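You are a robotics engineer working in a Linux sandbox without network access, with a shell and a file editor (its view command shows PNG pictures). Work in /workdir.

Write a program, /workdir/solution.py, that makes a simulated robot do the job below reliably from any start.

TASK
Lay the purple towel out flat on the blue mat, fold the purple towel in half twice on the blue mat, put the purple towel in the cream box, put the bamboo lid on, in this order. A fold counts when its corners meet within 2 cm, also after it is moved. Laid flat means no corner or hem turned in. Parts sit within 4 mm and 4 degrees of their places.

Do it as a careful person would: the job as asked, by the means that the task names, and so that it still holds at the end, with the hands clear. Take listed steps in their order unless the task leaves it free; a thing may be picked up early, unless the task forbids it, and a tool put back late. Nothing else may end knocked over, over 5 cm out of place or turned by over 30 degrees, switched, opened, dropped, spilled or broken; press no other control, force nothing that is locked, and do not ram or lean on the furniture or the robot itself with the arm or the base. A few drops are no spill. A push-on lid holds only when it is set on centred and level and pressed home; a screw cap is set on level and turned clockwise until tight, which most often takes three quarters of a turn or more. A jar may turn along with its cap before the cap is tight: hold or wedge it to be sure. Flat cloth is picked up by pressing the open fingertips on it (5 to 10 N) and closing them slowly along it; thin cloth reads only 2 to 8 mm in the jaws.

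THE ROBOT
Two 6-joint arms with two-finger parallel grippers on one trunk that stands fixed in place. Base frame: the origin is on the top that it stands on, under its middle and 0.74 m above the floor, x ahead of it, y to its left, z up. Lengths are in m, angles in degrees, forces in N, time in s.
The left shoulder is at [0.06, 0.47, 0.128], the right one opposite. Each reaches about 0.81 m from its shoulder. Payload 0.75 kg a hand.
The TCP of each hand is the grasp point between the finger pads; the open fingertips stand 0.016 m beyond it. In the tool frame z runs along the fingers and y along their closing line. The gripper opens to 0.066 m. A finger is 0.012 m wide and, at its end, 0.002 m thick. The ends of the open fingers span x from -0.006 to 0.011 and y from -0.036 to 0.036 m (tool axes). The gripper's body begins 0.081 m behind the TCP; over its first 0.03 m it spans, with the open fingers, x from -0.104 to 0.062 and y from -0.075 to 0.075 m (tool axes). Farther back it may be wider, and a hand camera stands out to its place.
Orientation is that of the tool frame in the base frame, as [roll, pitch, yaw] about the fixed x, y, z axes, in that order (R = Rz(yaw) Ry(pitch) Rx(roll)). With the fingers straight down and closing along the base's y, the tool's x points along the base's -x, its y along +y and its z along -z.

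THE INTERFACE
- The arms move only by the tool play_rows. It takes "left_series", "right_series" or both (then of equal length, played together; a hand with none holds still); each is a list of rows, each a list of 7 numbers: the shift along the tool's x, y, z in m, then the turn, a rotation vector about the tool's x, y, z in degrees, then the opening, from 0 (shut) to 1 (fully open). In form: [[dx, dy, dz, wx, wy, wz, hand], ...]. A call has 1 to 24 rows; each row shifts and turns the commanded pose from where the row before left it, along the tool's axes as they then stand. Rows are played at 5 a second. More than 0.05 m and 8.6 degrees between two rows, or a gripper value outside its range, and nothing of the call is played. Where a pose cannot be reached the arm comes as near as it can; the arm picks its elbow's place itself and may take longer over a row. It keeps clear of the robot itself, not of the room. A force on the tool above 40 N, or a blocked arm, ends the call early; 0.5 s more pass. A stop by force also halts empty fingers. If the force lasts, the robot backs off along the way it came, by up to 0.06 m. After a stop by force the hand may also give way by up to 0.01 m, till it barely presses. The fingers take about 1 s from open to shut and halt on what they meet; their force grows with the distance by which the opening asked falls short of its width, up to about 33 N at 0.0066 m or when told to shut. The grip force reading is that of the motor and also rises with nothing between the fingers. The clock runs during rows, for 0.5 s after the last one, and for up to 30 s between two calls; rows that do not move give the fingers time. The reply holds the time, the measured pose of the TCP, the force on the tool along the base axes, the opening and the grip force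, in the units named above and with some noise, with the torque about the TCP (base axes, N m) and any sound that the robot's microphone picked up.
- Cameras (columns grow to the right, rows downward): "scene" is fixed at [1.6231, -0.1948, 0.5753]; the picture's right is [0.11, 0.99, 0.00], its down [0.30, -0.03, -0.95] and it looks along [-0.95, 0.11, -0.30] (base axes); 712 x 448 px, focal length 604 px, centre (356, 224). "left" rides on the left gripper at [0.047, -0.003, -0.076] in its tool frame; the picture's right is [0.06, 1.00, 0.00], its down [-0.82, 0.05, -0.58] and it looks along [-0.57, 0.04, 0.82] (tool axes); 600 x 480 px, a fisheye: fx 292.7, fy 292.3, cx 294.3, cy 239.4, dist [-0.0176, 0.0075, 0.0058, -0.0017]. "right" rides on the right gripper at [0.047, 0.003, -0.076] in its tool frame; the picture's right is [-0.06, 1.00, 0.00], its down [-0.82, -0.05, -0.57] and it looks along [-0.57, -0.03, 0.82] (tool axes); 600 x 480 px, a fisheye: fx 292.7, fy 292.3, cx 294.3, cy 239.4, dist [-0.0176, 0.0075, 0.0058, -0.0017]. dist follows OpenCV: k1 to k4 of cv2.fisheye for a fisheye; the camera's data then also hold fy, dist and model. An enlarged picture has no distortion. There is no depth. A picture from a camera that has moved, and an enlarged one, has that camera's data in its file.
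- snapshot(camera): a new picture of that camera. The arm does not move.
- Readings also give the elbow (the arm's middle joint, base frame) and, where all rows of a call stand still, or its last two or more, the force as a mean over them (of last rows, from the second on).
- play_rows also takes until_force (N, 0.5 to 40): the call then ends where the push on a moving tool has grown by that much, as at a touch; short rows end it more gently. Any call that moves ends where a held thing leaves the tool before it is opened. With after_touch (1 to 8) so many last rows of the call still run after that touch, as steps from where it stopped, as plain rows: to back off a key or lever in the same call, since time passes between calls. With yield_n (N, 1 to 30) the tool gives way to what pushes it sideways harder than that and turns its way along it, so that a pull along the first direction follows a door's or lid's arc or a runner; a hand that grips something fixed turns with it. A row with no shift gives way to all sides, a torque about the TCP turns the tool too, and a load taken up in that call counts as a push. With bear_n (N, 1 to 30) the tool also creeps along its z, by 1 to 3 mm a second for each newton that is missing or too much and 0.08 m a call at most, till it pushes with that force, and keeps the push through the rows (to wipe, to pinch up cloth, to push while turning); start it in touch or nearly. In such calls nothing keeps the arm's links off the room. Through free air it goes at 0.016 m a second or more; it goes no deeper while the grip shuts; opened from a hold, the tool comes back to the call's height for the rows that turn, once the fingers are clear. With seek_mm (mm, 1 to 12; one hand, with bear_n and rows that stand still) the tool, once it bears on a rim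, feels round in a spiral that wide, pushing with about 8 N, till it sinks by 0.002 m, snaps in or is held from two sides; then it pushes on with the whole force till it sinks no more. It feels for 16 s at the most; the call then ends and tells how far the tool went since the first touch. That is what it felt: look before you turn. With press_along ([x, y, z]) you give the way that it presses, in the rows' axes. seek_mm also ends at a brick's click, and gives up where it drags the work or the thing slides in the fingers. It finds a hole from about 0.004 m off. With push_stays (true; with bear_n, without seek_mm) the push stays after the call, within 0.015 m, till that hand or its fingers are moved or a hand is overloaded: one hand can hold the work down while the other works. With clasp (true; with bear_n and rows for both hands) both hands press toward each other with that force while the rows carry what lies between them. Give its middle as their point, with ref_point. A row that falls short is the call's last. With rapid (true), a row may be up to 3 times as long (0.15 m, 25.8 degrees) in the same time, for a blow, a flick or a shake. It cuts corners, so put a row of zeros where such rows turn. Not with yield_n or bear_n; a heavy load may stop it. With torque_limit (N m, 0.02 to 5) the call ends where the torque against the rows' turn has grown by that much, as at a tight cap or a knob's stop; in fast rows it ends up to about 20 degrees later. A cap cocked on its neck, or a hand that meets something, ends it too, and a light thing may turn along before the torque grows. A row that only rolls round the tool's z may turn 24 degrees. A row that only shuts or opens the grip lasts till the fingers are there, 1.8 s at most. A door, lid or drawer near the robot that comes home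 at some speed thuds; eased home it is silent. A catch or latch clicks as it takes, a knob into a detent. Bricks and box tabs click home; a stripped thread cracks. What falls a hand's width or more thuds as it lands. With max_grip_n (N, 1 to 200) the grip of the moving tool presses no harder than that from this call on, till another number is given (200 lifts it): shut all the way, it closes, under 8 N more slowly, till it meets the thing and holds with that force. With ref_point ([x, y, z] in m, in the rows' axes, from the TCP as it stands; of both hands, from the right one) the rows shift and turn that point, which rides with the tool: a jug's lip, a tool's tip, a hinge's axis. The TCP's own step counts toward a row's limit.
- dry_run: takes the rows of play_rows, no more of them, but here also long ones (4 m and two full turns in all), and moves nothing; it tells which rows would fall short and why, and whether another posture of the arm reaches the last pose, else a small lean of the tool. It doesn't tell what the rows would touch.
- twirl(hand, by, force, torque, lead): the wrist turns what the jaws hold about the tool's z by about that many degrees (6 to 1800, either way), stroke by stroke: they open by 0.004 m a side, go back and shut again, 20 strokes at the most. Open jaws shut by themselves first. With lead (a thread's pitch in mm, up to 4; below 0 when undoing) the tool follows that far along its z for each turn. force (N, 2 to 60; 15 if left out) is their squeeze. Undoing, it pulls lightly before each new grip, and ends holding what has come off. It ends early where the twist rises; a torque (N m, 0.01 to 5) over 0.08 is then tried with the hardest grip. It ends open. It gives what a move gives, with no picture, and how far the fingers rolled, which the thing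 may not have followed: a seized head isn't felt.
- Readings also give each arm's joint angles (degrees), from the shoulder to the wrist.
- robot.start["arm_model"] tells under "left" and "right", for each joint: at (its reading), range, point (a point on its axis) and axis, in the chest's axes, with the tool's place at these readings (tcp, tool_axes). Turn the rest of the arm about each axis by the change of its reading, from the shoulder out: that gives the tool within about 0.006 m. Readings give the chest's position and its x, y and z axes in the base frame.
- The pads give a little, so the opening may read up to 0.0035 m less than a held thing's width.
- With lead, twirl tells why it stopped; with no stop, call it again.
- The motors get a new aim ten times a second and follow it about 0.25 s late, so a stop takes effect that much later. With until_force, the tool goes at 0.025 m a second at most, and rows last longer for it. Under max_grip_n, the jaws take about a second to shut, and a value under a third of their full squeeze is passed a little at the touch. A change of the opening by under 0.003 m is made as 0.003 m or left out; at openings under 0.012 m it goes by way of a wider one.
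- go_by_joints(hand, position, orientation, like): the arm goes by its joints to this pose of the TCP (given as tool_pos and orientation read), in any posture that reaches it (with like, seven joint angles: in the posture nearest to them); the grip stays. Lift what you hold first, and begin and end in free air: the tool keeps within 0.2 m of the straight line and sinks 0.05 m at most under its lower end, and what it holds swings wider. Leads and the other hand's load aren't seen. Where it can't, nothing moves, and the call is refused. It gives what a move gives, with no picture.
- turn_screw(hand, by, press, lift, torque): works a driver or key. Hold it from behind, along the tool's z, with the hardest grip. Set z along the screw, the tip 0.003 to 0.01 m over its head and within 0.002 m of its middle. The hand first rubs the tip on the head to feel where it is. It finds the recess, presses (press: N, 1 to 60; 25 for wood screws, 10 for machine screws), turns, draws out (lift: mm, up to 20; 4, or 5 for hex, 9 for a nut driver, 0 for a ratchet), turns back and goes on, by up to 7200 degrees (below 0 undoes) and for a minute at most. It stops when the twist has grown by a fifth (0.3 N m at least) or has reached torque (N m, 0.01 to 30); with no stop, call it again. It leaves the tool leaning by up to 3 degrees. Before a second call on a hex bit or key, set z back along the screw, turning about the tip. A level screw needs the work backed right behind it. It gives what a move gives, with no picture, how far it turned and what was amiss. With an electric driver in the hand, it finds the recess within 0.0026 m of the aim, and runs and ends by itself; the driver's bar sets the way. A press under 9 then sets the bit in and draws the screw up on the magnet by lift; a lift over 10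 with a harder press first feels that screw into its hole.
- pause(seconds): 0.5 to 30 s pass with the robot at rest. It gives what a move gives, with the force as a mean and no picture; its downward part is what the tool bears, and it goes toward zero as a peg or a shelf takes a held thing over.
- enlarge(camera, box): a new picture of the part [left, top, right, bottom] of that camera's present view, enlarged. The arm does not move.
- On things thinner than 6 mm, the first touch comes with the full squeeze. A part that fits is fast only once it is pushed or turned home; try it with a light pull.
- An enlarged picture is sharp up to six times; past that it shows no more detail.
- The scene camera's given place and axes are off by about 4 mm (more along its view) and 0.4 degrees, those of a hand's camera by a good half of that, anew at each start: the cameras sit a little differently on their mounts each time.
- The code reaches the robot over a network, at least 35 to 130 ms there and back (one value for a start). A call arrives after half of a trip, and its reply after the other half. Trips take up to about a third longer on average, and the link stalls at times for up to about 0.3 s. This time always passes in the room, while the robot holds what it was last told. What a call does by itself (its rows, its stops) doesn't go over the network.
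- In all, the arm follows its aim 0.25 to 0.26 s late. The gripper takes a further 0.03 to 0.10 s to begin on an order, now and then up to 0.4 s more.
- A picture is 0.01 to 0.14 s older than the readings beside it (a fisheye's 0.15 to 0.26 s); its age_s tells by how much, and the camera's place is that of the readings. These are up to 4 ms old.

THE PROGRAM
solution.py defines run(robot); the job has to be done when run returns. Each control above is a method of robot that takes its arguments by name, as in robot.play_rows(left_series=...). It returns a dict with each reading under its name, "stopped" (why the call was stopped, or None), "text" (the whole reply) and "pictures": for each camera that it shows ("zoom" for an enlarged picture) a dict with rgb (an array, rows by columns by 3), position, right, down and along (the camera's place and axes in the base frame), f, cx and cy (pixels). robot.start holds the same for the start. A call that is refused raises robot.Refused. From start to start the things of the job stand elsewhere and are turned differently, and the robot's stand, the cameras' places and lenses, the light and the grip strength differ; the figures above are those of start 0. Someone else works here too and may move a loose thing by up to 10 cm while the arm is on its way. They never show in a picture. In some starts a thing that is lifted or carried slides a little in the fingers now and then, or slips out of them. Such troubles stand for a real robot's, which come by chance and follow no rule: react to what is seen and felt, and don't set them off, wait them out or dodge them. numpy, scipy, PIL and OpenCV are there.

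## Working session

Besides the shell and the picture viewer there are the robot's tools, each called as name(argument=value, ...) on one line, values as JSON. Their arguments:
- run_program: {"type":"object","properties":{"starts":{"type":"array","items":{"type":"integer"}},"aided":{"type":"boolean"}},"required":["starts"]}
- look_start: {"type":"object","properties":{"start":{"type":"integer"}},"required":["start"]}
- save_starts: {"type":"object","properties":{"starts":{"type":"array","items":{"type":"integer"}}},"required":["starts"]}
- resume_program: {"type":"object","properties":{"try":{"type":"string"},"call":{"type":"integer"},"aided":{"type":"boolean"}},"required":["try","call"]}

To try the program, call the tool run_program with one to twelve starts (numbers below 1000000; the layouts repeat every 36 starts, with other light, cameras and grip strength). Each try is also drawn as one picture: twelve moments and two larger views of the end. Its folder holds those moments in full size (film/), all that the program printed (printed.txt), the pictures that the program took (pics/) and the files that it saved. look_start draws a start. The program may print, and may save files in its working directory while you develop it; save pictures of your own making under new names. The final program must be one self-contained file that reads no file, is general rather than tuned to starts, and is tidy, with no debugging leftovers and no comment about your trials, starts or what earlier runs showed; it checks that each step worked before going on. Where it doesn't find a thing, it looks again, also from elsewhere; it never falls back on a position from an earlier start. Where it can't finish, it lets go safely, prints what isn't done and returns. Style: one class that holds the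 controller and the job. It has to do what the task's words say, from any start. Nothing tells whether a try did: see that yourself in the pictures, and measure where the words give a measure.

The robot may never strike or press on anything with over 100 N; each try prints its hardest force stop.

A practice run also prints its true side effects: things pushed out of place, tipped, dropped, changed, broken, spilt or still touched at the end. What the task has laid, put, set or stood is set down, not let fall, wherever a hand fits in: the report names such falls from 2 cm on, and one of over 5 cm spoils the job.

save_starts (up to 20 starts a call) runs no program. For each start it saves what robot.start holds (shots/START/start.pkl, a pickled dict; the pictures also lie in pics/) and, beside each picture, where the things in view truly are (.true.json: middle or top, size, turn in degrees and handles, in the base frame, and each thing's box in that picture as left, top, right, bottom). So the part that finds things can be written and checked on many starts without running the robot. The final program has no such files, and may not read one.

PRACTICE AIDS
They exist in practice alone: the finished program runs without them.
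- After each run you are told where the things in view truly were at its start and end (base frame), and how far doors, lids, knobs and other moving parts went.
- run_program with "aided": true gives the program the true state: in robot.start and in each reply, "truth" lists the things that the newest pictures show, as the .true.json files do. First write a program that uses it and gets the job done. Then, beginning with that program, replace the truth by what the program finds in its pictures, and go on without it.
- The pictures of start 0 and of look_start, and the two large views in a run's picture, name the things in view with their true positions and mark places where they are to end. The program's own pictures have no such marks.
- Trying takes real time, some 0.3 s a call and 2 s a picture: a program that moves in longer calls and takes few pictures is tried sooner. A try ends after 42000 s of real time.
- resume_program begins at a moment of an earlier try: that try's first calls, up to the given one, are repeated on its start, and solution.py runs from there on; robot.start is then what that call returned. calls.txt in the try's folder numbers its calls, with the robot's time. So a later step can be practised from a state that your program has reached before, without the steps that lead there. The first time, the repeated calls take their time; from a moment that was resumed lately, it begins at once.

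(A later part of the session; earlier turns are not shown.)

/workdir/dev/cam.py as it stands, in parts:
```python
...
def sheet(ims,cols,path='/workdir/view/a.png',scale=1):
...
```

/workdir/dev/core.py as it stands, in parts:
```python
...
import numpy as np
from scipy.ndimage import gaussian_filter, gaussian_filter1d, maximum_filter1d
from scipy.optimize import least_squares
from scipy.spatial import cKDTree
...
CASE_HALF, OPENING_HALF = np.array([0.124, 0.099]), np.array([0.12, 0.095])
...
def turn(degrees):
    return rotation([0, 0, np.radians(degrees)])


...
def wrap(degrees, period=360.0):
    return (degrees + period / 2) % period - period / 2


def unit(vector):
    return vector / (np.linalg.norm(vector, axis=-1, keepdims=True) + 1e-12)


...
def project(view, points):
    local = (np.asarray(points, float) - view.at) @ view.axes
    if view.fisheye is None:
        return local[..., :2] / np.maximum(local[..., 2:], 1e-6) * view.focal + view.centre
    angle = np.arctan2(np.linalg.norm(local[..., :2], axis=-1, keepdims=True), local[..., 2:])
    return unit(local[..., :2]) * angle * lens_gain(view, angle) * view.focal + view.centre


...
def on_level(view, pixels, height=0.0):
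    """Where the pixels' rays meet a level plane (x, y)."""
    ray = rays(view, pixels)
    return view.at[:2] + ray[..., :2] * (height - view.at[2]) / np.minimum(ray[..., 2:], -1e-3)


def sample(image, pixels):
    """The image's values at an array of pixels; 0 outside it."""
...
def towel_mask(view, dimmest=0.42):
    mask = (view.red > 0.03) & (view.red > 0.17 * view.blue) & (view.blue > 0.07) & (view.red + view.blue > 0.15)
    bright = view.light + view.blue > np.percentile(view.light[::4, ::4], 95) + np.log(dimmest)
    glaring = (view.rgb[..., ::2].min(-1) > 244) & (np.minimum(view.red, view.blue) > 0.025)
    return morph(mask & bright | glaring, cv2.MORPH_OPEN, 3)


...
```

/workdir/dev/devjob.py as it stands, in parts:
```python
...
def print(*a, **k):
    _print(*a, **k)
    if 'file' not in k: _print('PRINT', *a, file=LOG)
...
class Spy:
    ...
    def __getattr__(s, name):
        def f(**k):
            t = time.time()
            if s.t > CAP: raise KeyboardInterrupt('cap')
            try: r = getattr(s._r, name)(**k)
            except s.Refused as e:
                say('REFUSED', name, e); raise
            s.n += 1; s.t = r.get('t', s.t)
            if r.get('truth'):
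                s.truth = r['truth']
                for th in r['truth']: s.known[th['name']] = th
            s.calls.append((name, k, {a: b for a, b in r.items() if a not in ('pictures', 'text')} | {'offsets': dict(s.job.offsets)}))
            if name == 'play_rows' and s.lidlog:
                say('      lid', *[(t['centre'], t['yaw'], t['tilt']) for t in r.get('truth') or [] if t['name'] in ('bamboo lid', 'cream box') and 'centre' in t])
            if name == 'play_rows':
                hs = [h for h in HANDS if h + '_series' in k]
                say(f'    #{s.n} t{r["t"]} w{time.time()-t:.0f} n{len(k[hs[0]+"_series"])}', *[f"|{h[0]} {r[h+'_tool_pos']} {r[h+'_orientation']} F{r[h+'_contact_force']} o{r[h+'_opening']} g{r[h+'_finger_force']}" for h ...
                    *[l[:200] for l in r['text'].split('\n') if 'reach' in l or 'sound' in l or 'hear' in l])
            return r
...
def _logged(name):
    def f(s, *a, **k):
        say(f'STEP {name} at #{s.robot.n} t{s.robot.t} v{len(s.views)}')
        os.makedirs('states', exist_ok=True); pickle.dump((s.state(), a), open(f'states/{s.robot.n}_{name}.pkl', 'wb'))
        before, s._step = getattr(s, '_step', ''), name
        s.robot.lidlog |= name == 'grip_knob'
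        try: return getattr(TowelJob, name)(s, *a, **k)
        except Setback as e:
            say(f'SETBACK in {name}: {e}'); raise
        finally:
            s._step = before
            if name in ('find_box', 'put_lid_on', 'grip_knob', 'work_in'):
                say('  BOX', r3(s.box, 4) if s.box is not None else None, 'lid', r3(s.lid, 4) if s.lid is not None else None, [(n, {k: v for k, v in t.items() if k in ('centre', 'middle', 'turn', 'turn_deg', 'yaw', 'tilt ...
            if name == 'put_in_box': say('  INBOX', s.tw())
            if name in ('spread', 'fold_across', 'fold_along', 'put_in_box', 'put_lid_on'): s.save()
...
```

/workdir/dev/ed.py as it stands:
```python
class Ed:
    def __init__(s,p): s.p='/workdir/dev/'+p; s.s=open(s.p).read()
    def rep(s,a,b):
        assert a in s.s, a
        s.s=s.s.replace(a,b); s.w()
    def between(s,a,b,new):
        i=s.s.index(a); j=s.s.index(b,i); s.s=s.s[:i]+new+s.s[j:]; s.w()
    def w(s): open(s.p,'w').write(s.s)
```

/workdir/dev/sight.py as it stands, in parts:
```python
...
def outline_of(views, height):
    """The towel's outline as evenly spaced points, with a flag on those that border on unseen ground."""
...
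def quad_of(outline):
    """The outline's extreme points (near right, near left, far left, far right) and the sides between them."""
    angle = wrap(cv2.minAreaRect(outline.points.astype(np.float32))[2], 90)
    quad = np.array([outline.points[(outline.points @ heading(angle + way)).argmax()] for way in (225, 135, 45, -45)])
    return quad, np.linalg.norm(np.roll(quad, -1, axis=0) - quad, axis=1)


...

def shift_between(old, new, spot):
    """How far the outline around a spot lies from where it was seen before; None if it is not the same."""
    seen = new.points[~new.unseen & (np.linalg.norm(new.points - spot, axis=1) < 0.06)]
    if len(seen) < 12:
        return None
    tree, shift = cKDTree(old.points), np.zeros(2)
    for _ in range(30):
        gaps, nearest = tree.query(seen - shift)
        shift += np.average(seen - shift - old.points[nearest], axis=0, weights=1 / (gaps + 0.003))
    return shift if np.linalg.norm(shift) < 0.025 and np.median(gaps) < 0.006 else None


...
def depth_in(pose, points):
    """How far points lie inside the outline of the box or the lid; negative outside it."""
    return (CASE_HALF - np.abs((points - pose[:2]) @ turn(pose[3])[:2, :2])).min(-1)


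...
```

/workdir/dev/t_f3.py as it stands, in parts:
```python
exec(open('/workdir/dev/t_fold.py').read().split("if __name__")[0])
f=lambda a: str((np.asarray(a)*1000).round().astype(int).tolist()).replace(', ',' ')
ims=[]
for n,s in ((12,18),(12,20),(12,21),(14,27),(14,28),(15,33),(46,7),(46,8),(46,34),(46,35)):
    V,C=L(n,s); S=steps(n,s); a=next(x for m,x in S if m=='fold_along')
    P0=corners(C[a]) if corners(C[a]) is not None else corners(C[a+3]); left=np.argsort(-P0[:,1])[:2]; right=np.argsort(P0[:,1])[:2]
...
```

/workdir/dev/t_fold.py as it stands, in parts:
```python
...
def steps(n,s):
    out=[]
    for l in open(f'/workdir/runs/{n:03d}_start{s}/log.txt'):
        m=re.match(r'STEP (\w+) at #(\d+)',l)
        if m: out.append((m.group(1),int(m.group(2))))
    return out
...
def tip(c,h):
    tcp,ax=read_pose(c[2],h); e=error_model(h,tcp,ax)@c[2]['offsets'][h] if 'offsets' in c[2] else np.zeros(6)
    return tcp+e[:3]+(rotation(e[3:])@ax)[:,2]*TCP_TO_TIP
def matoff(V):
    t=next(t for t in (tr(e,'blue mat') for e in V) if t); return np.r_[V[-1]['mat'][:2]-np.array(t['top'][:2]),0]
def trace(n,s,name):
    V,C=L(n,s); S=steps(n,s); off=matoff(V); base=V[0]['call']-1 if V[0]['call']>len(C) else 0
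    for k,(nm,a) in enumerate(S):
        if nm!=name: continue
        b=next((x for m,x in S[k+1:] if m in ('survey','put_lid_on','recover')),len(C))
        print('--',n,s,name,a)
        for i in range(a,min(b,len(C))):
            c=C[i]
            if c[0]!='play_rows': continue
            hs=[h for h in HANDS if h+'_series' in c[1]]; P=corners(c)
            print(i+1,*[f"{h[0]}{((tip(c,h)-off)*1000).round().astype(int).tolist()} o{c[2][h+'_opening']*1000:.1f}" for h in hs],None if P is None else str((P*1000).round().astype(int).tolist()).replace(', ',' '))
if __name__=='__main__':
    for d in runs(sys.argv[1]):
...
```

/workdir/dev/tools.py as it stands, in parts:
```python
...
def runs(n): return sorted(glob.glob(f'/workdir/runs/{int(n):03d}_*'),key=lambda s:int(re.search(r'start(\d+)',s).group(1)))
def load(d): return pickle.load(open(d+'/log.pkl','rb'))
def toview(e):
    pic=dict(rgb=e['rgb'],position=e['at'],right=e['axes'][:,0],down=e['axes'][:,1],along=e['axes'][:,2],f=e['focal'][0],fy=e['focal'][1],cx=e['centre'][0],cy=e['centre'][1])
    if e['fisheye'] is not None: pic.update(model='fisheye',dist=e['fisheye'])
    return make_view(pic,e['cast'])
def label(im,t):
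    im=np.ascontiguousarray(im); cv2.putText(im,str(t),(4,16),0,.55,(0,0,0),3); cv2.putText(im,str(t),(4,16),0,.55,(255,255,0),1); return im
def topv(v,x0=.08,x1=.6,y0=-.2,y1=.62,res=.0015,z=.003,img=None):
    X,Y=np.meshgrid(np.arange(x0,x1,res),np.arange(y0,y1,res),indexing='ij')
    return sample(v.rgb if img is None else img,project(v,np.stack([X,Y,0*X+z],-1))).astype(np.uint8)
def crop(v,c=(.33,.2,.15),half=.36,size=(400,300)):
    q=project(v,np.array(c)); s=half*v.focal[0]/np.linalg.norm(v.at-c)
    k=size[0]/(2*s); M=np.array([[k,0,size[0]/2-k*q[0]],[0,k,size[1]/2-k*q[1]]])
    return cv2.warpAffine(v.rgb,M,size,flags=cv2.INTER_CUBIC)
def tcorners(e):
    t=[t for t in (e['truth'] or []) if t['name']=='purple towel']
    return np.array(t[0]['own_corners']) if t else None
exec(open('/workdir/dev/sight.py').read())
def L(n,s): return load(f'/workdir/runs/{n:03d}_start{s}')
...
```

View /workdir/view/a.png

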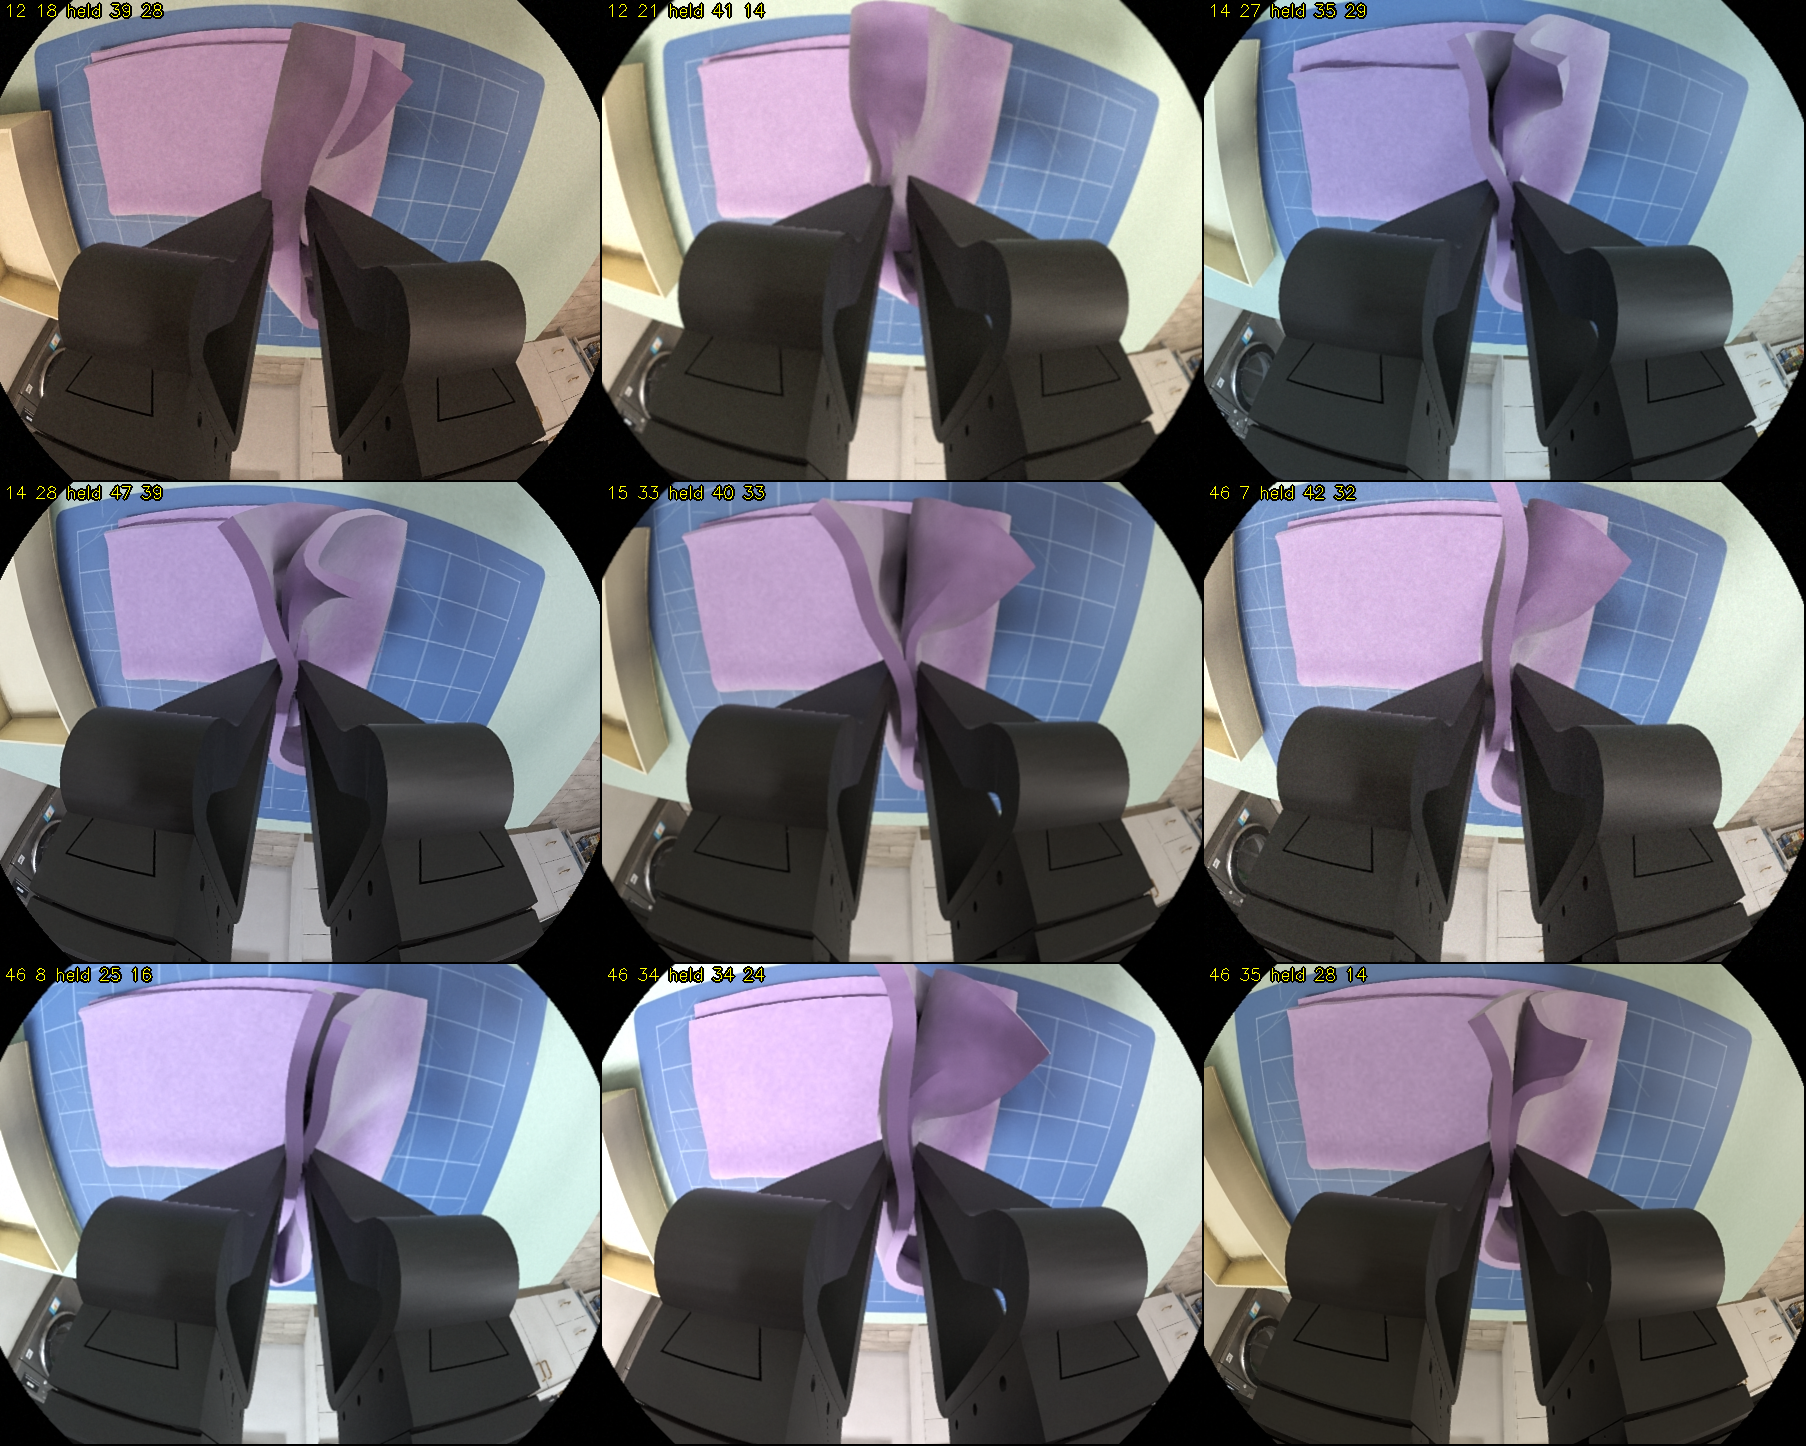

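```bash
cd /workdir && sed -i 's/(14,28),//' dev/t_f3.py && python dev/t_f3.py
```

```text
12 18 L [397 398] sides [199 147 185 150] loop-Ar 199 right seen -3 rel y [-3 -5 6] A sum 392 B sum 406
12 20 L [399 389] sides [198 144 184 143] loop-Ar 202 right seen 0 rel y [9 -2 11] A sum 393 B sum 397
12 21 L [398 394] sides [207 143 188 139] loop-Ar 203 right seen -7 rel y [4 -8 19] A sum 388 B sum 411
14 27 L [397 381] sides [191 155 188 143] loop-Ar 203 right seen 9 rel y [6 7 13] A sum 393 B sum 393
15 33 L [398 397] sides [198 144 186 149] loop-Ar 195 right seen -7 rel y [-8 -9 -2] A sum 392 B sum 407
46 7 L [397 392] sides [194 145 189 143] loop-Ar 198 right seen -2 rel y [-3 -4 6] A sum 390 B sum 403
46 8 L [397 393] sides [203 149 197 136] loop-Ar 203 right seen -3 rel y [-4 13 22] A sum 384 B sum 397
46 34 L [397 397] sides [192 141 189 146] loop-Ar 200 right seen 1 rel y [-2 1 11] A sum 389 B sum 401
46 35 L [398 395] sides [197 143 194 138] loop-Ar 202 right seen 0 rel y [-5 4 18] A sum 385 B sum 404
```

View /workdir/view/a.png

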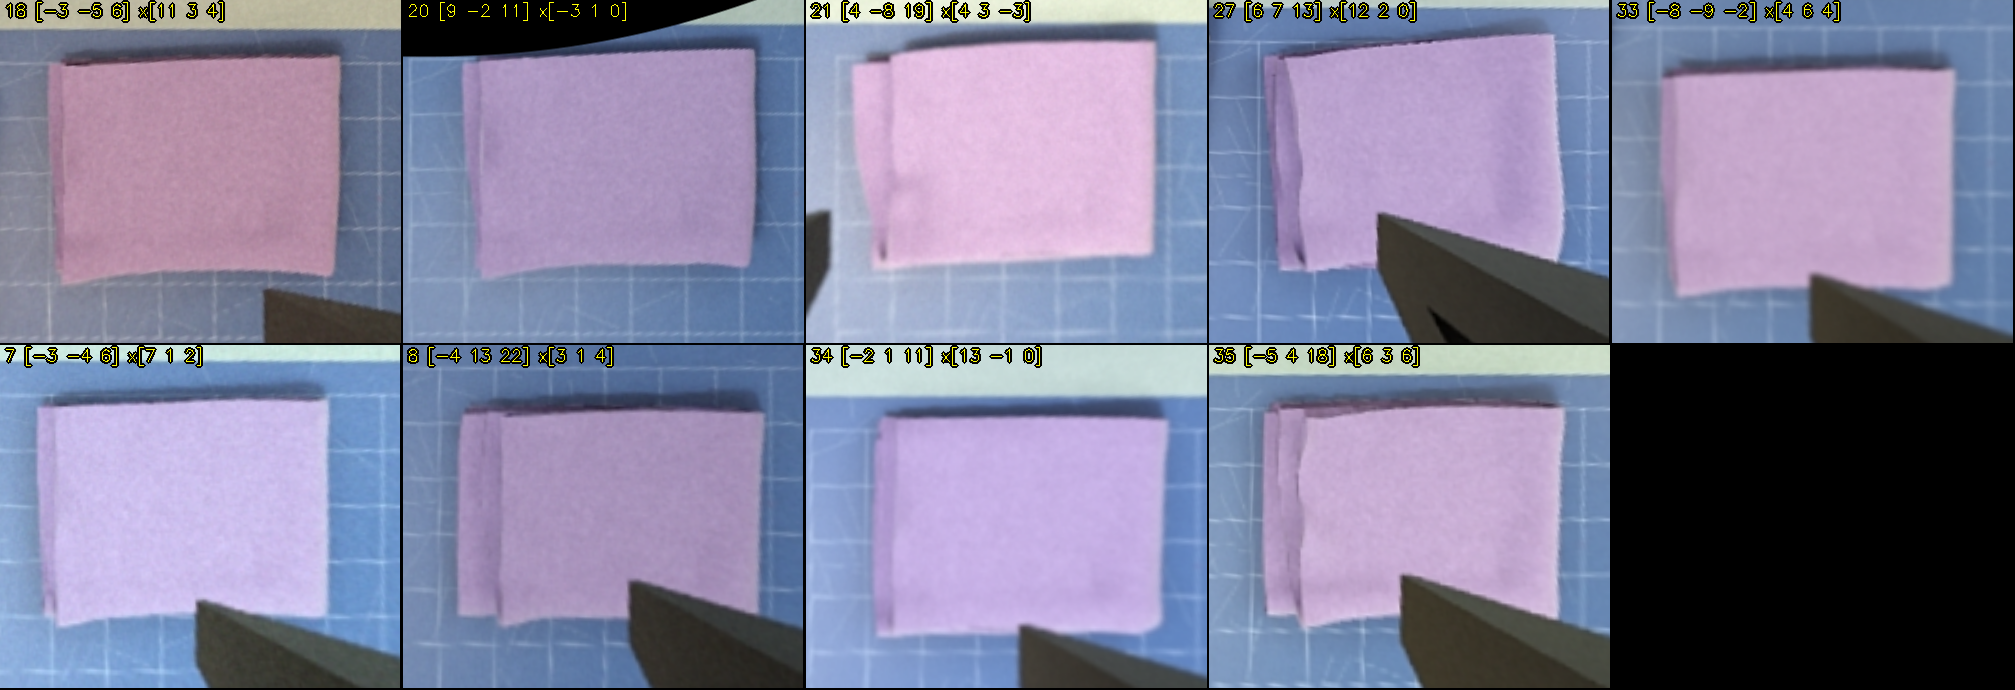

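```bash
cd /workdir && cat > dev/t_f4.py <<'E'
exec(open('/workdir/dev/t_fold.py').read().split("if __name__")[0])
f=lambda a: str((np.asarray(a)*1000).round().astype(int).tolist()).replace(', ',' ')
ims=[]
for n,s in ((46,7),(46,8),(46,35),(46,34)):
    V,C=L(n,s); S=steps(n,s); a=next(x for m,x in S if m=='fold_along'); off=matoff(V)[:2]
    for i,e in enumerate(V):
        T=tcorners(e)
        if e['call']<a+14 or e['name']=='scene' or T is None or e['step'] not in ('survey','scoop','find_box','put_lid_on') : continue
        if np.ptp(T[:,:2],axis=0).max()>0.06 or (s==34 and e['call']>212): continue
        c=T[:,:2].mean(0)+off; v=toview(e)
        if np.linalg.norm(v.at[:2]-c)>0.25: continue
        im=topv(v,c[0]-.08,c[0]+.08,c[1]-.08,c[1]+.08,.0005,0.02).astype(np.float32)
        m=topv(v,c[0]-.08,c[0]+.08,c[1]-.08,c[1]+.08,.0005,0.02,towel_mask(v)*255.)>200
        if m.sum()<100: continue
        mu=im[m].mean(0); im=np.clip((im-mu)*3+160,0,255).astype(np.uint8)
        T=T[np.argsort(T[:,2])]
        for k,p in enumerate(T):
            q=(on_level(v,project(v,p+[*off,0]),0.02)-c+.08)/.0005; cv2.circle(im,(int(q[1]),int(q[0])),2,(255,255-80*k,0),-1)
        ims.append(label(im,f"{s} {e['step']} {e['name'][0]} {f(v.at-[*c,0])}"))
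print(len(ims)); sheet(ims[:24],6)
E
python dev/t_f4.py
```

```text
28
```

View /workdir/view/a.png

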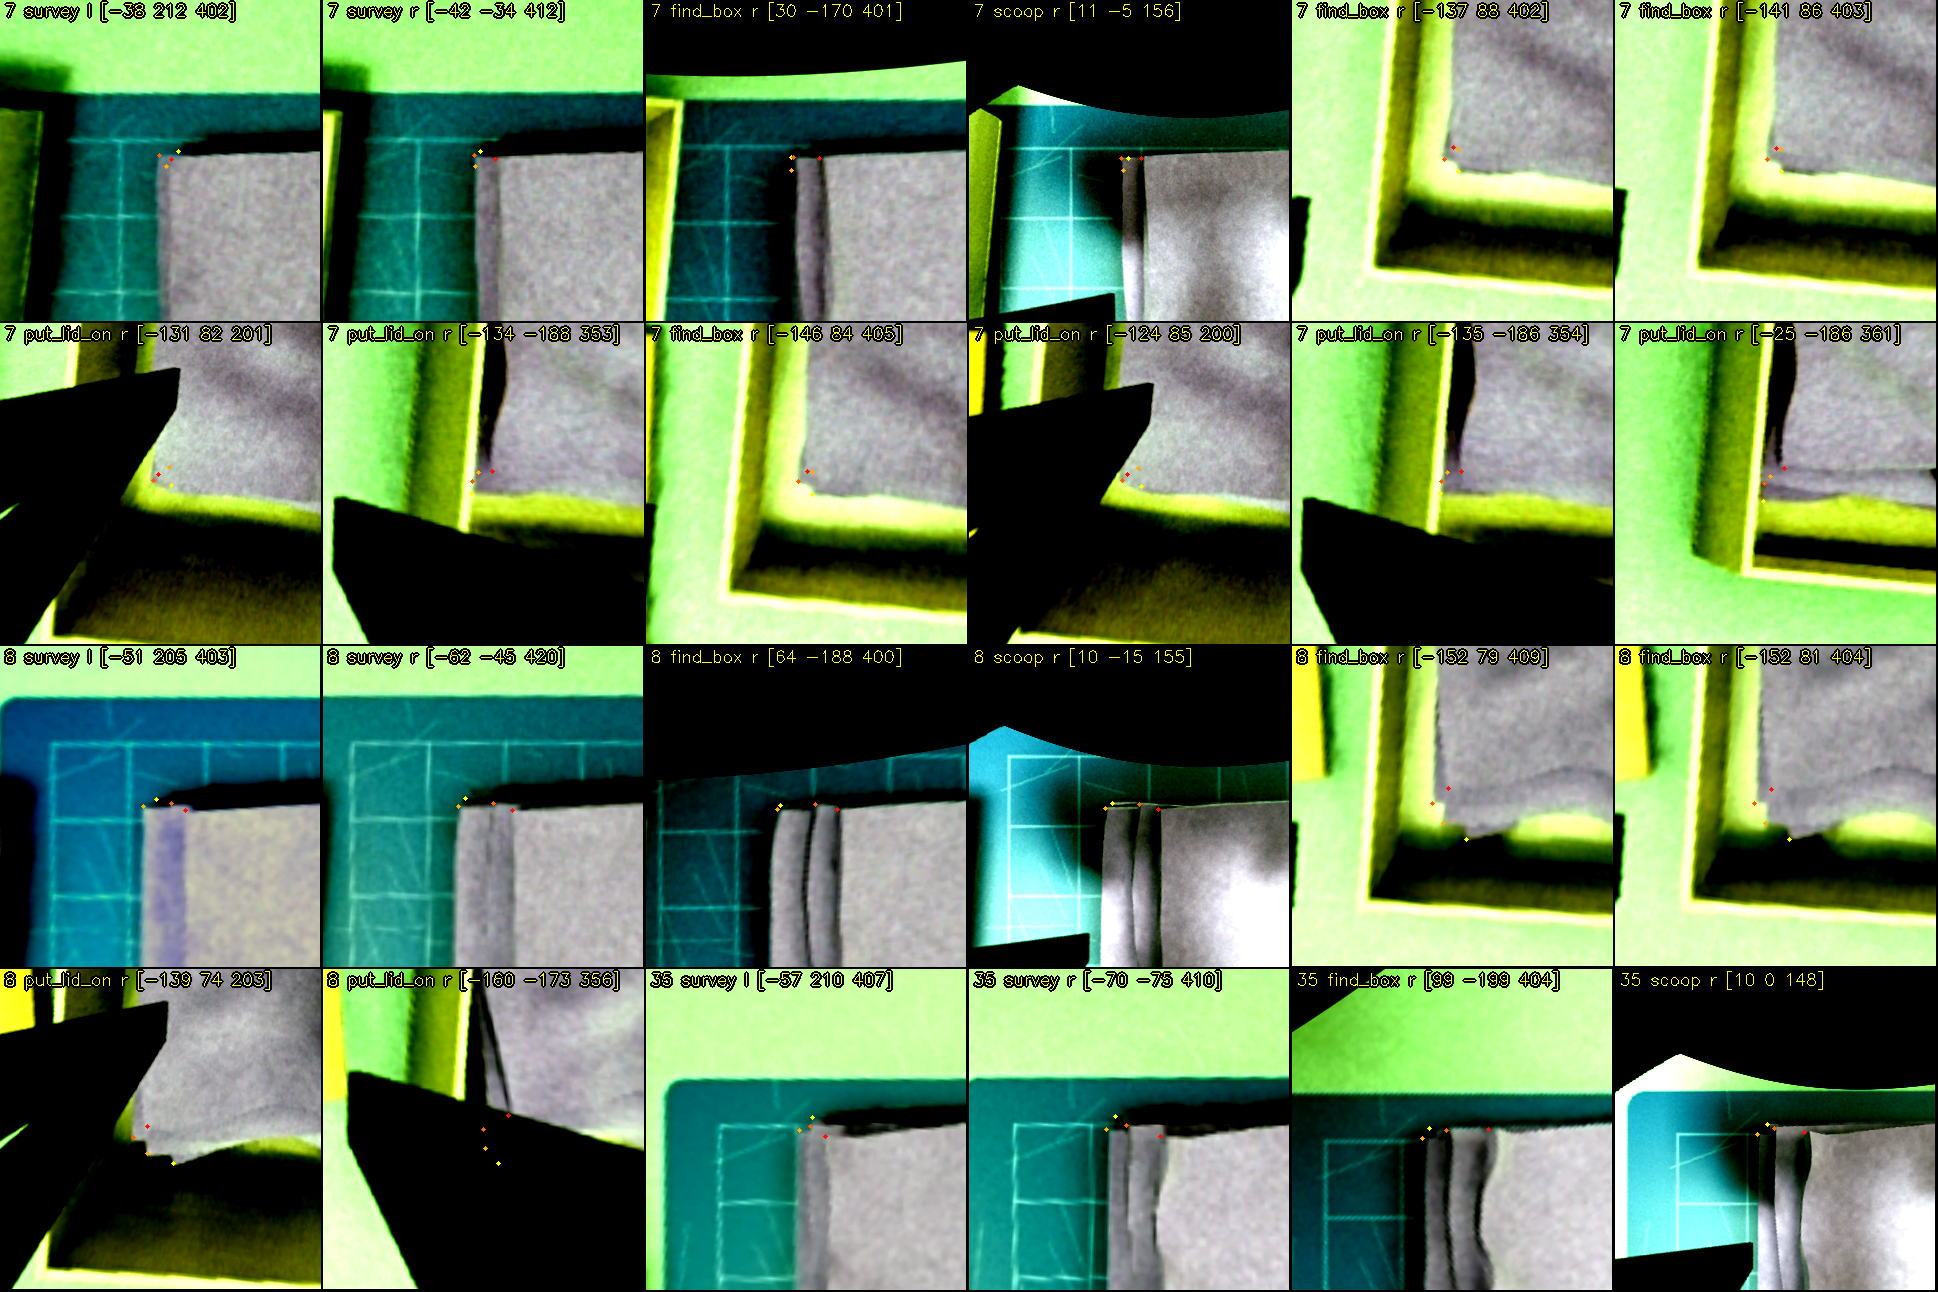

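```bash
cd /workdir && cat > dev/t_bx.py <<'E'
exec(open('/workdir/dev/t_fold.py').read().split("if __name__")[0])
f=lambda a: str((np.asarray(a)*1000).round().astype(int).tolist()).replace(', ',' ')
for n in sys.argv[1:]:
  for d in runs(n):
    s=int(d.split('start')[1]); V,C=L(int(n),s); last=None; S=steps(int(n),s)
    for i,c in enumerate(C):
        t=[t for t in c[2].get('truth') or [] if t['name']=='cream box' and 'centre' in t]
        if not t: continue
        p=np.r_[t[-1]['centre'][:2],t[-1]['yaw']/1000]
        if last is not None and np.abs(p-last).max()>0.0015: print(n,s,i+1,[m for m,x in S if x<=i][-1],'box',f(p-last),'right tip',f(tip(c,'right')-matoff(V)),'box at',f(p))
        last=p
E
python dev/t_bx.py 46
cat >> dev/sight.py <<'E'
E
cd dev && python - <<'E'
from ed import Ed
s=Ed('sight.py')
s.rep('''def shift_between(''','''def top_inset(view, corner, inward, aside, height):
    """How far the top layer's edge lies inside the outline, at some distance aside from a corner.

    That edge is the innermost sharp step from dark to bright."""
    depth, spread = np.arange(-0.02, 0.06, 0.0005), np.linspace(-0.008, 0.008, 17)[:, None]
    steps = []
    for slant in np.linspace(-0.3, 0.3, 7):
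        spots = corner + aside + spread[..., None] * unit(aside) + (depth + slant * spread)[..., None] * inward
        pixels = project(view, np.dstack([spots, np.full(spots.shape[:2], height)]))
        light = sample(view.light, pixels).mean(0)
        steps.append(gaussian_filter1d(light, 2, order=1) - gaussian_filter1d(median_filter(np.gradient(light), 25), 2))
    step = np.max(steps, axis=0)
    outline = depth[np.argmax(sample(towel_mask(view), pixels).mean(0) > 0.5)]
    found = (step == maximum_filter1d(step, 9)) & (step > EDGE_STEP) & (depth > outline) & (depth < outline + 0.045)
    DEBUG.append((depth, step, outline))
    return np.max(depth[found], initial=outline) - outline


def shift_between(''')
c=Ed('core.py'); c.rep('maximum_filter1d\n','maximum_filter1d, median_filter\n')
E
cat > t_top.py <<'E'
exec(open('/workdir/dev/t_fold.py').read().split("if __name__")[0])
f=lambda a: str((np.asarray(a)*1000).round().astype(int).tolist()).replace(', ',' ')
DEBUG=[]; EDGE_STEP=0.003
for n,s in ((12,18),(12,20),(12,21),(14,27),(15,33),(46,7),(46,8),(46,34),(46,35)):
    V,C=L(n,s); S=steps(n,s); a=next(x for m,x in S if m=='fold_along')
    W=[e for e in V if e['call']>a and e['step']=='survey' and e['name']!='scene'][:2]
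    o=outline_of([toview(e) for e in W],0.022); quad,sides=quad_of(o)
    u,w=unit(quad[1]-quad[0]),unit(quad[3]-quad[0])
    for e in [W[1]]+[e for e in V if e['step']=='scoop'][:1]:
        T=tcorners(e); T=T[np.argsort(T[:,2])][:,:2]; v=toview(e); out=[]
        for a_,b_ in ((u,w),(w,u)):
            r=top_inset(v,quad[0],a_,b_*(0.022 if a_ is u else 0.04),0.02); d,st,ol=DEBUG[-1]
            pk=(st==maximum_filter1d(st,9))&(d>ol)&(d<ol+.045)&(st>0.001)
            out.append(f"{r*1000:.0f} true {1000*(T[-1]@a_-(T@a_).min()):.0f} peaks "+' '.join(f"{(x-ol)*1000:.0f}:{y*1000:.1f}" for x,y in zip(d[pk],st[pk])))
        print(s,e['step'],' | '.join(out))
E
cd .. && python dev/t_top.py
```

```text
46 7 195 work_in box [2 0 0] right tip [324 -252 62] box at [325 -254 85]
46 8 190 work_in box [8 1 0] right tip [337 -223 65] box at [343 -225 86]
46 35 57 lay_out box [1 -2 0] right tip [436 -5 17] box at [386 -171 113]
46 35 75 fold_across box [0 -2 0] right tip [492 1 21] box at [387 -174 112]
46 35 76 fold_across box [1 -5 -2] right tip [499 -4 16] box at [388 -179 110]
46 35 79 fold_across box [13 3 -4] right tip [502 -2 15] box at [402 -176 106]
46 35 80 fold_across box [-2 -4 -1] right tip [503 -16 19] box at [400 -180 105]
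46 35 272 release_stack box [5 0 -1] right tip [461 -170 25] box at [405 -180 104]Traceback (most recent call last):
  File "/workdir/dev/t_top.py", line 9, in <module>
    for e in [W[1]]+[e for e in V if e['step']=='scoop'][:1]:
              ~^^^
IndexError: list index out of range
```

```bash
cd /workdir && cat > dev/t_lay.py <<'E'
exec(open('/workdir/dev/tools.py').read())
import json
for s in range(36):
    T={}
    for p in glob.glob(f'/workdir/shots/{s}/**/*.true.json',recursive=True):
        j=json.load(open(p)); 
        for t in (j if isinstance(j,list) else j.get('things',j.get('truth',[]))):
            T.setdefault(t['name'],{}).update(t)
    if s==0: print({k:{a:b for a,b in v.items() if a!='box'} for k,v in T.items() if k in('blue mat','cream box')})
    try:
        m=np.array(T['blue mat']['top'][:2]); b=np.array(T['cream box']['centre'][:2]); yaw=T['cream box']['yaw']-90
    except KeyError as e: print(s,'missing',e); continue
    yaw=wrap(yaw,180); cs=np.array([b+turn(yaw)[:2,:2]@(CASE_HALF*k) for k in ((1,1),(-1,1))])
    edge=cs[:,1].max(); right=min(max(-0.07,edge+0.03,m[1]-.23+.025),m[1]+.23-.014-.396); near=np.clip(0.2,m[0]-.168,m[0]-.14)
    pose=np.array([*b,0,yaw,0,0])
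    print(s,'mat',m,'box',b,round(yaw),'left corners',cs.round(3).tolist(),'towel right',round(right,3),'gap',round(right-edge,3),'far corner room',round(-depth_in(pose,np.array([near+.297,right])),3),'near',round(-depth_in(pose,np.array([near+.03,right])),3))
E
python dev/t_lay.py; sed -n '/STEP fold_across at #70/,/STEP recover/p' runs/046_start35/log.txt | cut -c1-250; grep BOX runs/046_start35/log.txt | cut -c1-250 | head -3
```

```text
{'blue mat': {'name': 'blue mat', 'top': [0.335, 0.105, 0.0], 'size': [0.46, 0.37], 'yaw': 90.0}, 'cream box': {'name': 'cream box', 'top': [0.322, -0.229, 0.005], 'size': [0.198, 0.248, 0.055], 'yaw': 95.0, 'centre': [0.322, -0.229, 0.028], 'tilt': 0, 'foot_top_z': [0.0, 0.055]}}
0 mat [0.335 0.105] box [ 0.322 -0.229] 5 left corners [[0.437, -0.12], [0.19, -0.141]] towel right -0.075 gap 0.045 far corner room 0.059 near 0.063
1 mat [0.335 0.155] box [ 0.334 -0.176] 2 left corners [[0.454, -0.073], [0.207, -0.081]] towel right -0.043 gap 0.03 far corner room 0.039 near 0.038
2 mat [0.385 0.155] box [ 0.372 -0.181] 6 left corners [[0.485, -0.07], [0.238, -0.096]] towel right -0.04 gap 0.03 far corner room 0.032 near 0.055
3 mat [0.335 0.055] box [ 0.308 -0.28 ] 8 left corners [[0.417, -0.165], [0.171, -0.199]] towel right -0.125 gap 0.04 far corner room 0.08 near 0.066
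4 mat [0.385 0.055] box [ 0.357 -0.284] -12 left corners [[0.499, -0.213], [0.256, -0.161]] towel right -0.125 gap 0.036 far corner room 0.089 near 0.034
5 mat [0.335 0.105] box [ 0.285 -0.24 ] -6 left corners [[0.419, -0.155], [0.172, -0.129]] towel right -0.075 gap 0.054 far corner room 0.087 near 0.059
6 mat [0.385 0.055] box [ 0.319 -0.274] 19 left corners [[0.404, -0.14], [0.17, -0.221]] towel right -0.125 gap 0.015 far corner room 0.109 near 0.065
7 mat [0.385 0.055] box [ 0.325 -0.252] -6 left corners [[0.459, -0.167], [0.212, -0.141]] towel right -0.125 gap 0.016 far corner room 0.051 near 0.019
8 mat [0.335 0.105] box [ 0.334 -0.226] -4 left corners [[0.465, -0.136], [0.217, -0.119]] towel right -0.075 gap 0.044 far corner room 0.063 near 0.044
9 mat [0.385 0.155] box [ 0.367 -0.194] 3 left corners [[0.486, -0.089], [0.238, -0.102]] towel right -0.05 gap 0.039 far corner room 0.037 near 0.051
10 mat [0.335 0.105] box [ 0.286 -0.207] 19 left corners [[0.371, -0.073], [0.137, -0.154]] towel right -0.075 gap -0.002 far corner room 0.114 near 0.046
11 mat [0.385 0.055] box [ 0.378 -0.266] -12 left corners [[0.52, -0.195], [0.277, -0.143]] towel right -0.125 gap 0.018 far corner room 0.067 near 0.033
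12 mat [0.335 0.105] box [ 0.269 -0.245] 0 left corners [[0.393, -0.146], [0.145, -0.146]] towel right -0.075 gap 0.071 far corner room 0.099 near 0.071
13 mat [0.385 0.155] box [ 0.379 -0.181] 5 left corners [[0.494, -0.072], [0.247, -0.093]] towel right -0.042 gap 0.03 far corner room 0.028 near 0.051
14 mat [0.385 0.055] box [ 0.372 -0.27 ] 1 left corners [[0.494, -0.169], [0.246, -0.173]] towel right -0.125 gap 0.044 far corner room 0.043 near 0.048
15 mat [0.385 0.105] box [ 0.316 -0.211] -24 left corners [[0.47, -0.171], [0.243, -0.07]] towel right -0.075 gap -0.005 far corner room 0.106 near -0.003
16 mat [0.385 0.155] box [ 0.332 -0.167] 16 left corners [[0.424, -0.038], [0.186, -0.106]] towel right -0.025 gap 0.013 far corner room 0.09 near 0.061
17 mat [0.385 0.055] box [ 0.336 -0.264] 3 left corners [[0.455, -0.159], [0.207, -0.172]] towel right -0.125 gap 0.034 far corner room 0.061 near 0.044
18 mat [0.385 0.055] box [ 0.379 -0.269] -6 left corners [[0.513, -0.184], [0.266, -0.158]] towel right -0.125 gap 0.033 far corner room 0.058 near 0.03
19 mat [0.385 0.055] box [ 0.355 -0.268] -7 left corners [[0.49, -0.185], [0.244, -0.155]] towel right -0.125 gap 0.03 far corner room 0.062 near 0.03
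20 mat [0.385 0.055] box [ 0.327 -0.303] -1 left corners [[0.453, -0.206], [0.205, -0.202]] towel right -0.125 gap 0.077 far corner room 0.082 near 0.078
21 mat [0.385 0.155] box [ 0.336 -0.203] -1 left corners [[0.462, -0.106], [0.214, -0.102]] towel right -0.05 gap 0.052 far corner room 0.057 near 0.052
22 mat [0.385 0.055] box [ 0.38  -0.289] -5 left corners [[0.512, -0.201], [0.265, -0.18]] towel right -0.125 gap 0.055 far corner room 0.076 near 0.053
23 mat [0.385 0.055] box [ 0.383 -0.289] 4 left corners [[0.5, -0.182], [0.252, -0.199]] towel right -0.125 gap 0.057 far corner room 0.055 near 0.074
24 mat [0.385 0.155] box [ 0.344 -0.177] 1 left corners [[0.466, -0.076], [0.218, -0.08]] towel right -0.046 gap 0.03 far corner room 0.048 near 0.034
25 mat [0.385 0.155] box [ 0.355 -0.169] -1 left corners [[0.481, -0.072], [0.233, -0.068]] towel right -0.038 gap 0.03 far corner room 0.035 near 0.03
26 mat [0.385 0.155] box [ 0.373 -0.171] 0 left corners [[0.497, -0.072], [0.249, -0.072]] towel right -0.042 gap 0.03 far corner room 0.03 near 0.03
27 mat [0.385 0.155] box [ 0.32  -0.164] -11 left corners [[0.461, -0.09], [0.217, -0.043]] towel right -0.025 gap 0.018 far corner room 0.074 near 0.024
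28 mat [0.385 0.055] box [ 0.32  -0.265] 7 left corners [[0.431, -0.152], [0.185, -0.182]] towel right -0.125 gap 0.027 far corner room 0.086 near 0.049
29 mat [0.335 0.105] box [ 0.328 -0.22 ] -21 left corners [[0.479, -0.172], [0.248, -0.083]] towel right -0.075 gap 0.008 far corner room 0.095 near 0.024
30 mat [0.385 0.155] box [ 0.351 -0.185] -6 left corners [[0.485, -0.1], [0.238, -0.074]] towel right -0.044 gap 0.03 far corner room 0.059 near 0.031
31 mat [0.335 0.105] box [ 0.279 -0.221] -15 left corners [[0.424, -0.157], [0.185, -0.093]] towel right -0.075 gap 0.018 far corner room 0.097 near 0.028
32 mat [0.385 0.155] box [ 0.328 -0.163] -4 left corners [[0.459, -0.073], [0.211, -0.056]] towel right -0.026 gap 0.03 far corner room 0.052 near 0.032
33 mat [0.335 0.105] box [ 0.287 -0.227] -14 left corners [[0.431, -0.161], [0.191, -0.101]] towel right -0.075 gap 0.026 far corner room 0.098 near 0.033
34 mat [0.385 0.055] box [ 0.39  -0.293] -5 left corners [[0.522, -0.205], [0.275, -0.184]] towel right -0.125 gap 0.059 far corner room 0.079 near 0.056
35 mat [0.385 0.155] box [ 0.385 -0.168] 23 left corners [[0.46, -0.028], [0.232, -0.125]] towel right -0.025 gap 0.003 far corner room 0.051 near 0.087
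STEP fold_across at #70 t102.8 v20
    #71 t107.7 w8 n16 |l [0.4982, 0.348, 0.0795] [179.6, 2.0, 89.3] F[0.0, -0.8, 2.3] o0.046 g0.1 |r [0.4973, -0.0186, 0.0855] [-167.5, 17.6, -91.9] F[-1.4, -1.2, 2.2] o0.046 g0.1 
    #73 look left v20 True [ 2.4  3.4 -0.3] [ 1.4 -0.5  0.3] th [-0.5, -0.1, -0.3, 1.6, 0.2, -1.3] [1.0, 2.0, -2.0] pose [  0.501   0.351   0.062 -90.414   0.895  -0.611] cpu 0.2
    #74 look right v21 False [ 0.4  6.8 -2.1] [-1.9 -2.1  2.3] th [0.6, 0.6, 0.2, -2.3, -0.8, -1.7] [-1.0, 6.0, 5.0] pose [ 0.502 -0.007  0.068 88.949 14.766 15.632] cpu 0.2
    #75 t111.0 w5 n3 |l [0.4992, 0.3496, 0.0353] [-179.9, 1.4, 89.6] F[0.4, -0.8, 2.0] o0.046 g0.0 |r [0.4945, -0.0082, 0.0402] [177.6, 27.9, -93.0] F[-8.5, -4.8, 3.8] o0.046 g0.0 
    #76 t111.8 w3 n1 |l [0.4975, 0.352, 0.0306] [-178.6, 1.1, 89.5] F[-8.5, 0.6, 1.0] o0.046 g0.0 |r [0.5016, -0.0131, 0.0356] [177.2, 27.5, -93.4] F[-13.9, -9.9, 4.1] o0.0464 g0.8 
    #77 t112.6 w2 n1 |l [0.5033, 0.3504, 0.0341] [-179.4, 1.3, 89.5] F[-7.8, 1.1, 0.2] o0.046 g0.0 |r [0.5021, -0.0128, 0.0354] [177.0, 27.3, -93.2] F[-15.9, -9.6, 1.9] o0.0464 g0.8 
    #78 t113.4 w2 n1 |l [0.5053, 0.3501, 0.0261] [-180.0, 1.4, 89.4] F[0.2, -0.9, 3.8] o0.046 g0.0 |r [0.5058, -0.0099, 0.0352] [178.0, 28.6, -93.8] F[6.5, 6.7, 11.2] o0.0464 g0.7 
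    #79 t115.6 w17 n5 |l [0.5062, 0.3501, 0.0191] [179.5, 1.5, 89.7] F[-2.6, -0.4, 6.5] o0.0043 g21.8 |r [0.5048, -0.0112, 0.0341] [177.8, 28.3, -93.9] F[-1.0, 1.6, 7.3] o0.0 g16.8 
    #80 t116.9 w11 n3 |l [0.4983, 0.3519, 0.0449] [-177.4, 0.8, 89.7] F[0.3, 1.2, -4.8] o0.0039 g21.8 |r [0.5016, -0.0225, 0.0362] [-169.7, 14.4, -92.2] F[10.0, 11.5, -1.1] o0.0 g17.3 
SETBACK in fold_across: the load slipped out of the fingers
PRINT Trying again: the load slipped out of the fingers.
STEP recover at #80 t116.9 v22
  BOX [0.3876, -0.1641, 0.0523, 23.2524, -0.2837, 0.0823] lid None [('cream box', {'centre': [0.385, -0.168, 0.028], 'yaw': 113.0, 'tilt': 0}), ('bamboo lid', {'centre': [0.384, -0.441, 0.017], 'yaw': 89.0, 'tilt': 0})]
  BOX [0.4052, -0.1758, 0.0512, 14.4337, -0.6835, -0.0328] lid None [('cream box', {'centre': [0.4, -0.18, 0.028], 'yaw': 105.0, 'tilt': 0}), ('bamboo lid', {'centre': [0.384, -0.441, 0.017], 'yaw': 89.0, 'tilt': 0})]
  INBOX corners [[0.454, -0.147, 0.046], [0.448, -0.156, 0.084], [0.518, -0.149, 0.04], [0.453, -0.264, 0.008]] open 0.21
```

```bash
cd /workdir && cat > dev/t_a.py <<'E'
exec(open('/workdir/dev/tools.py').read())
V,C=L(46,35)
I=[i for i,e in enumerate(V) if 60<e['call']<92]
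sheet([label(V[i]['rgb'].copy() if V[i]['name']!='scene' else crop(toview(V[i]),size=(600,480)),f"{i} #{V[i]['call']} {V[i]['name']} {V[i]['step']}") for i in I[:9]],3)
E
python dev/t_a.py
```

```text
(no output)
```

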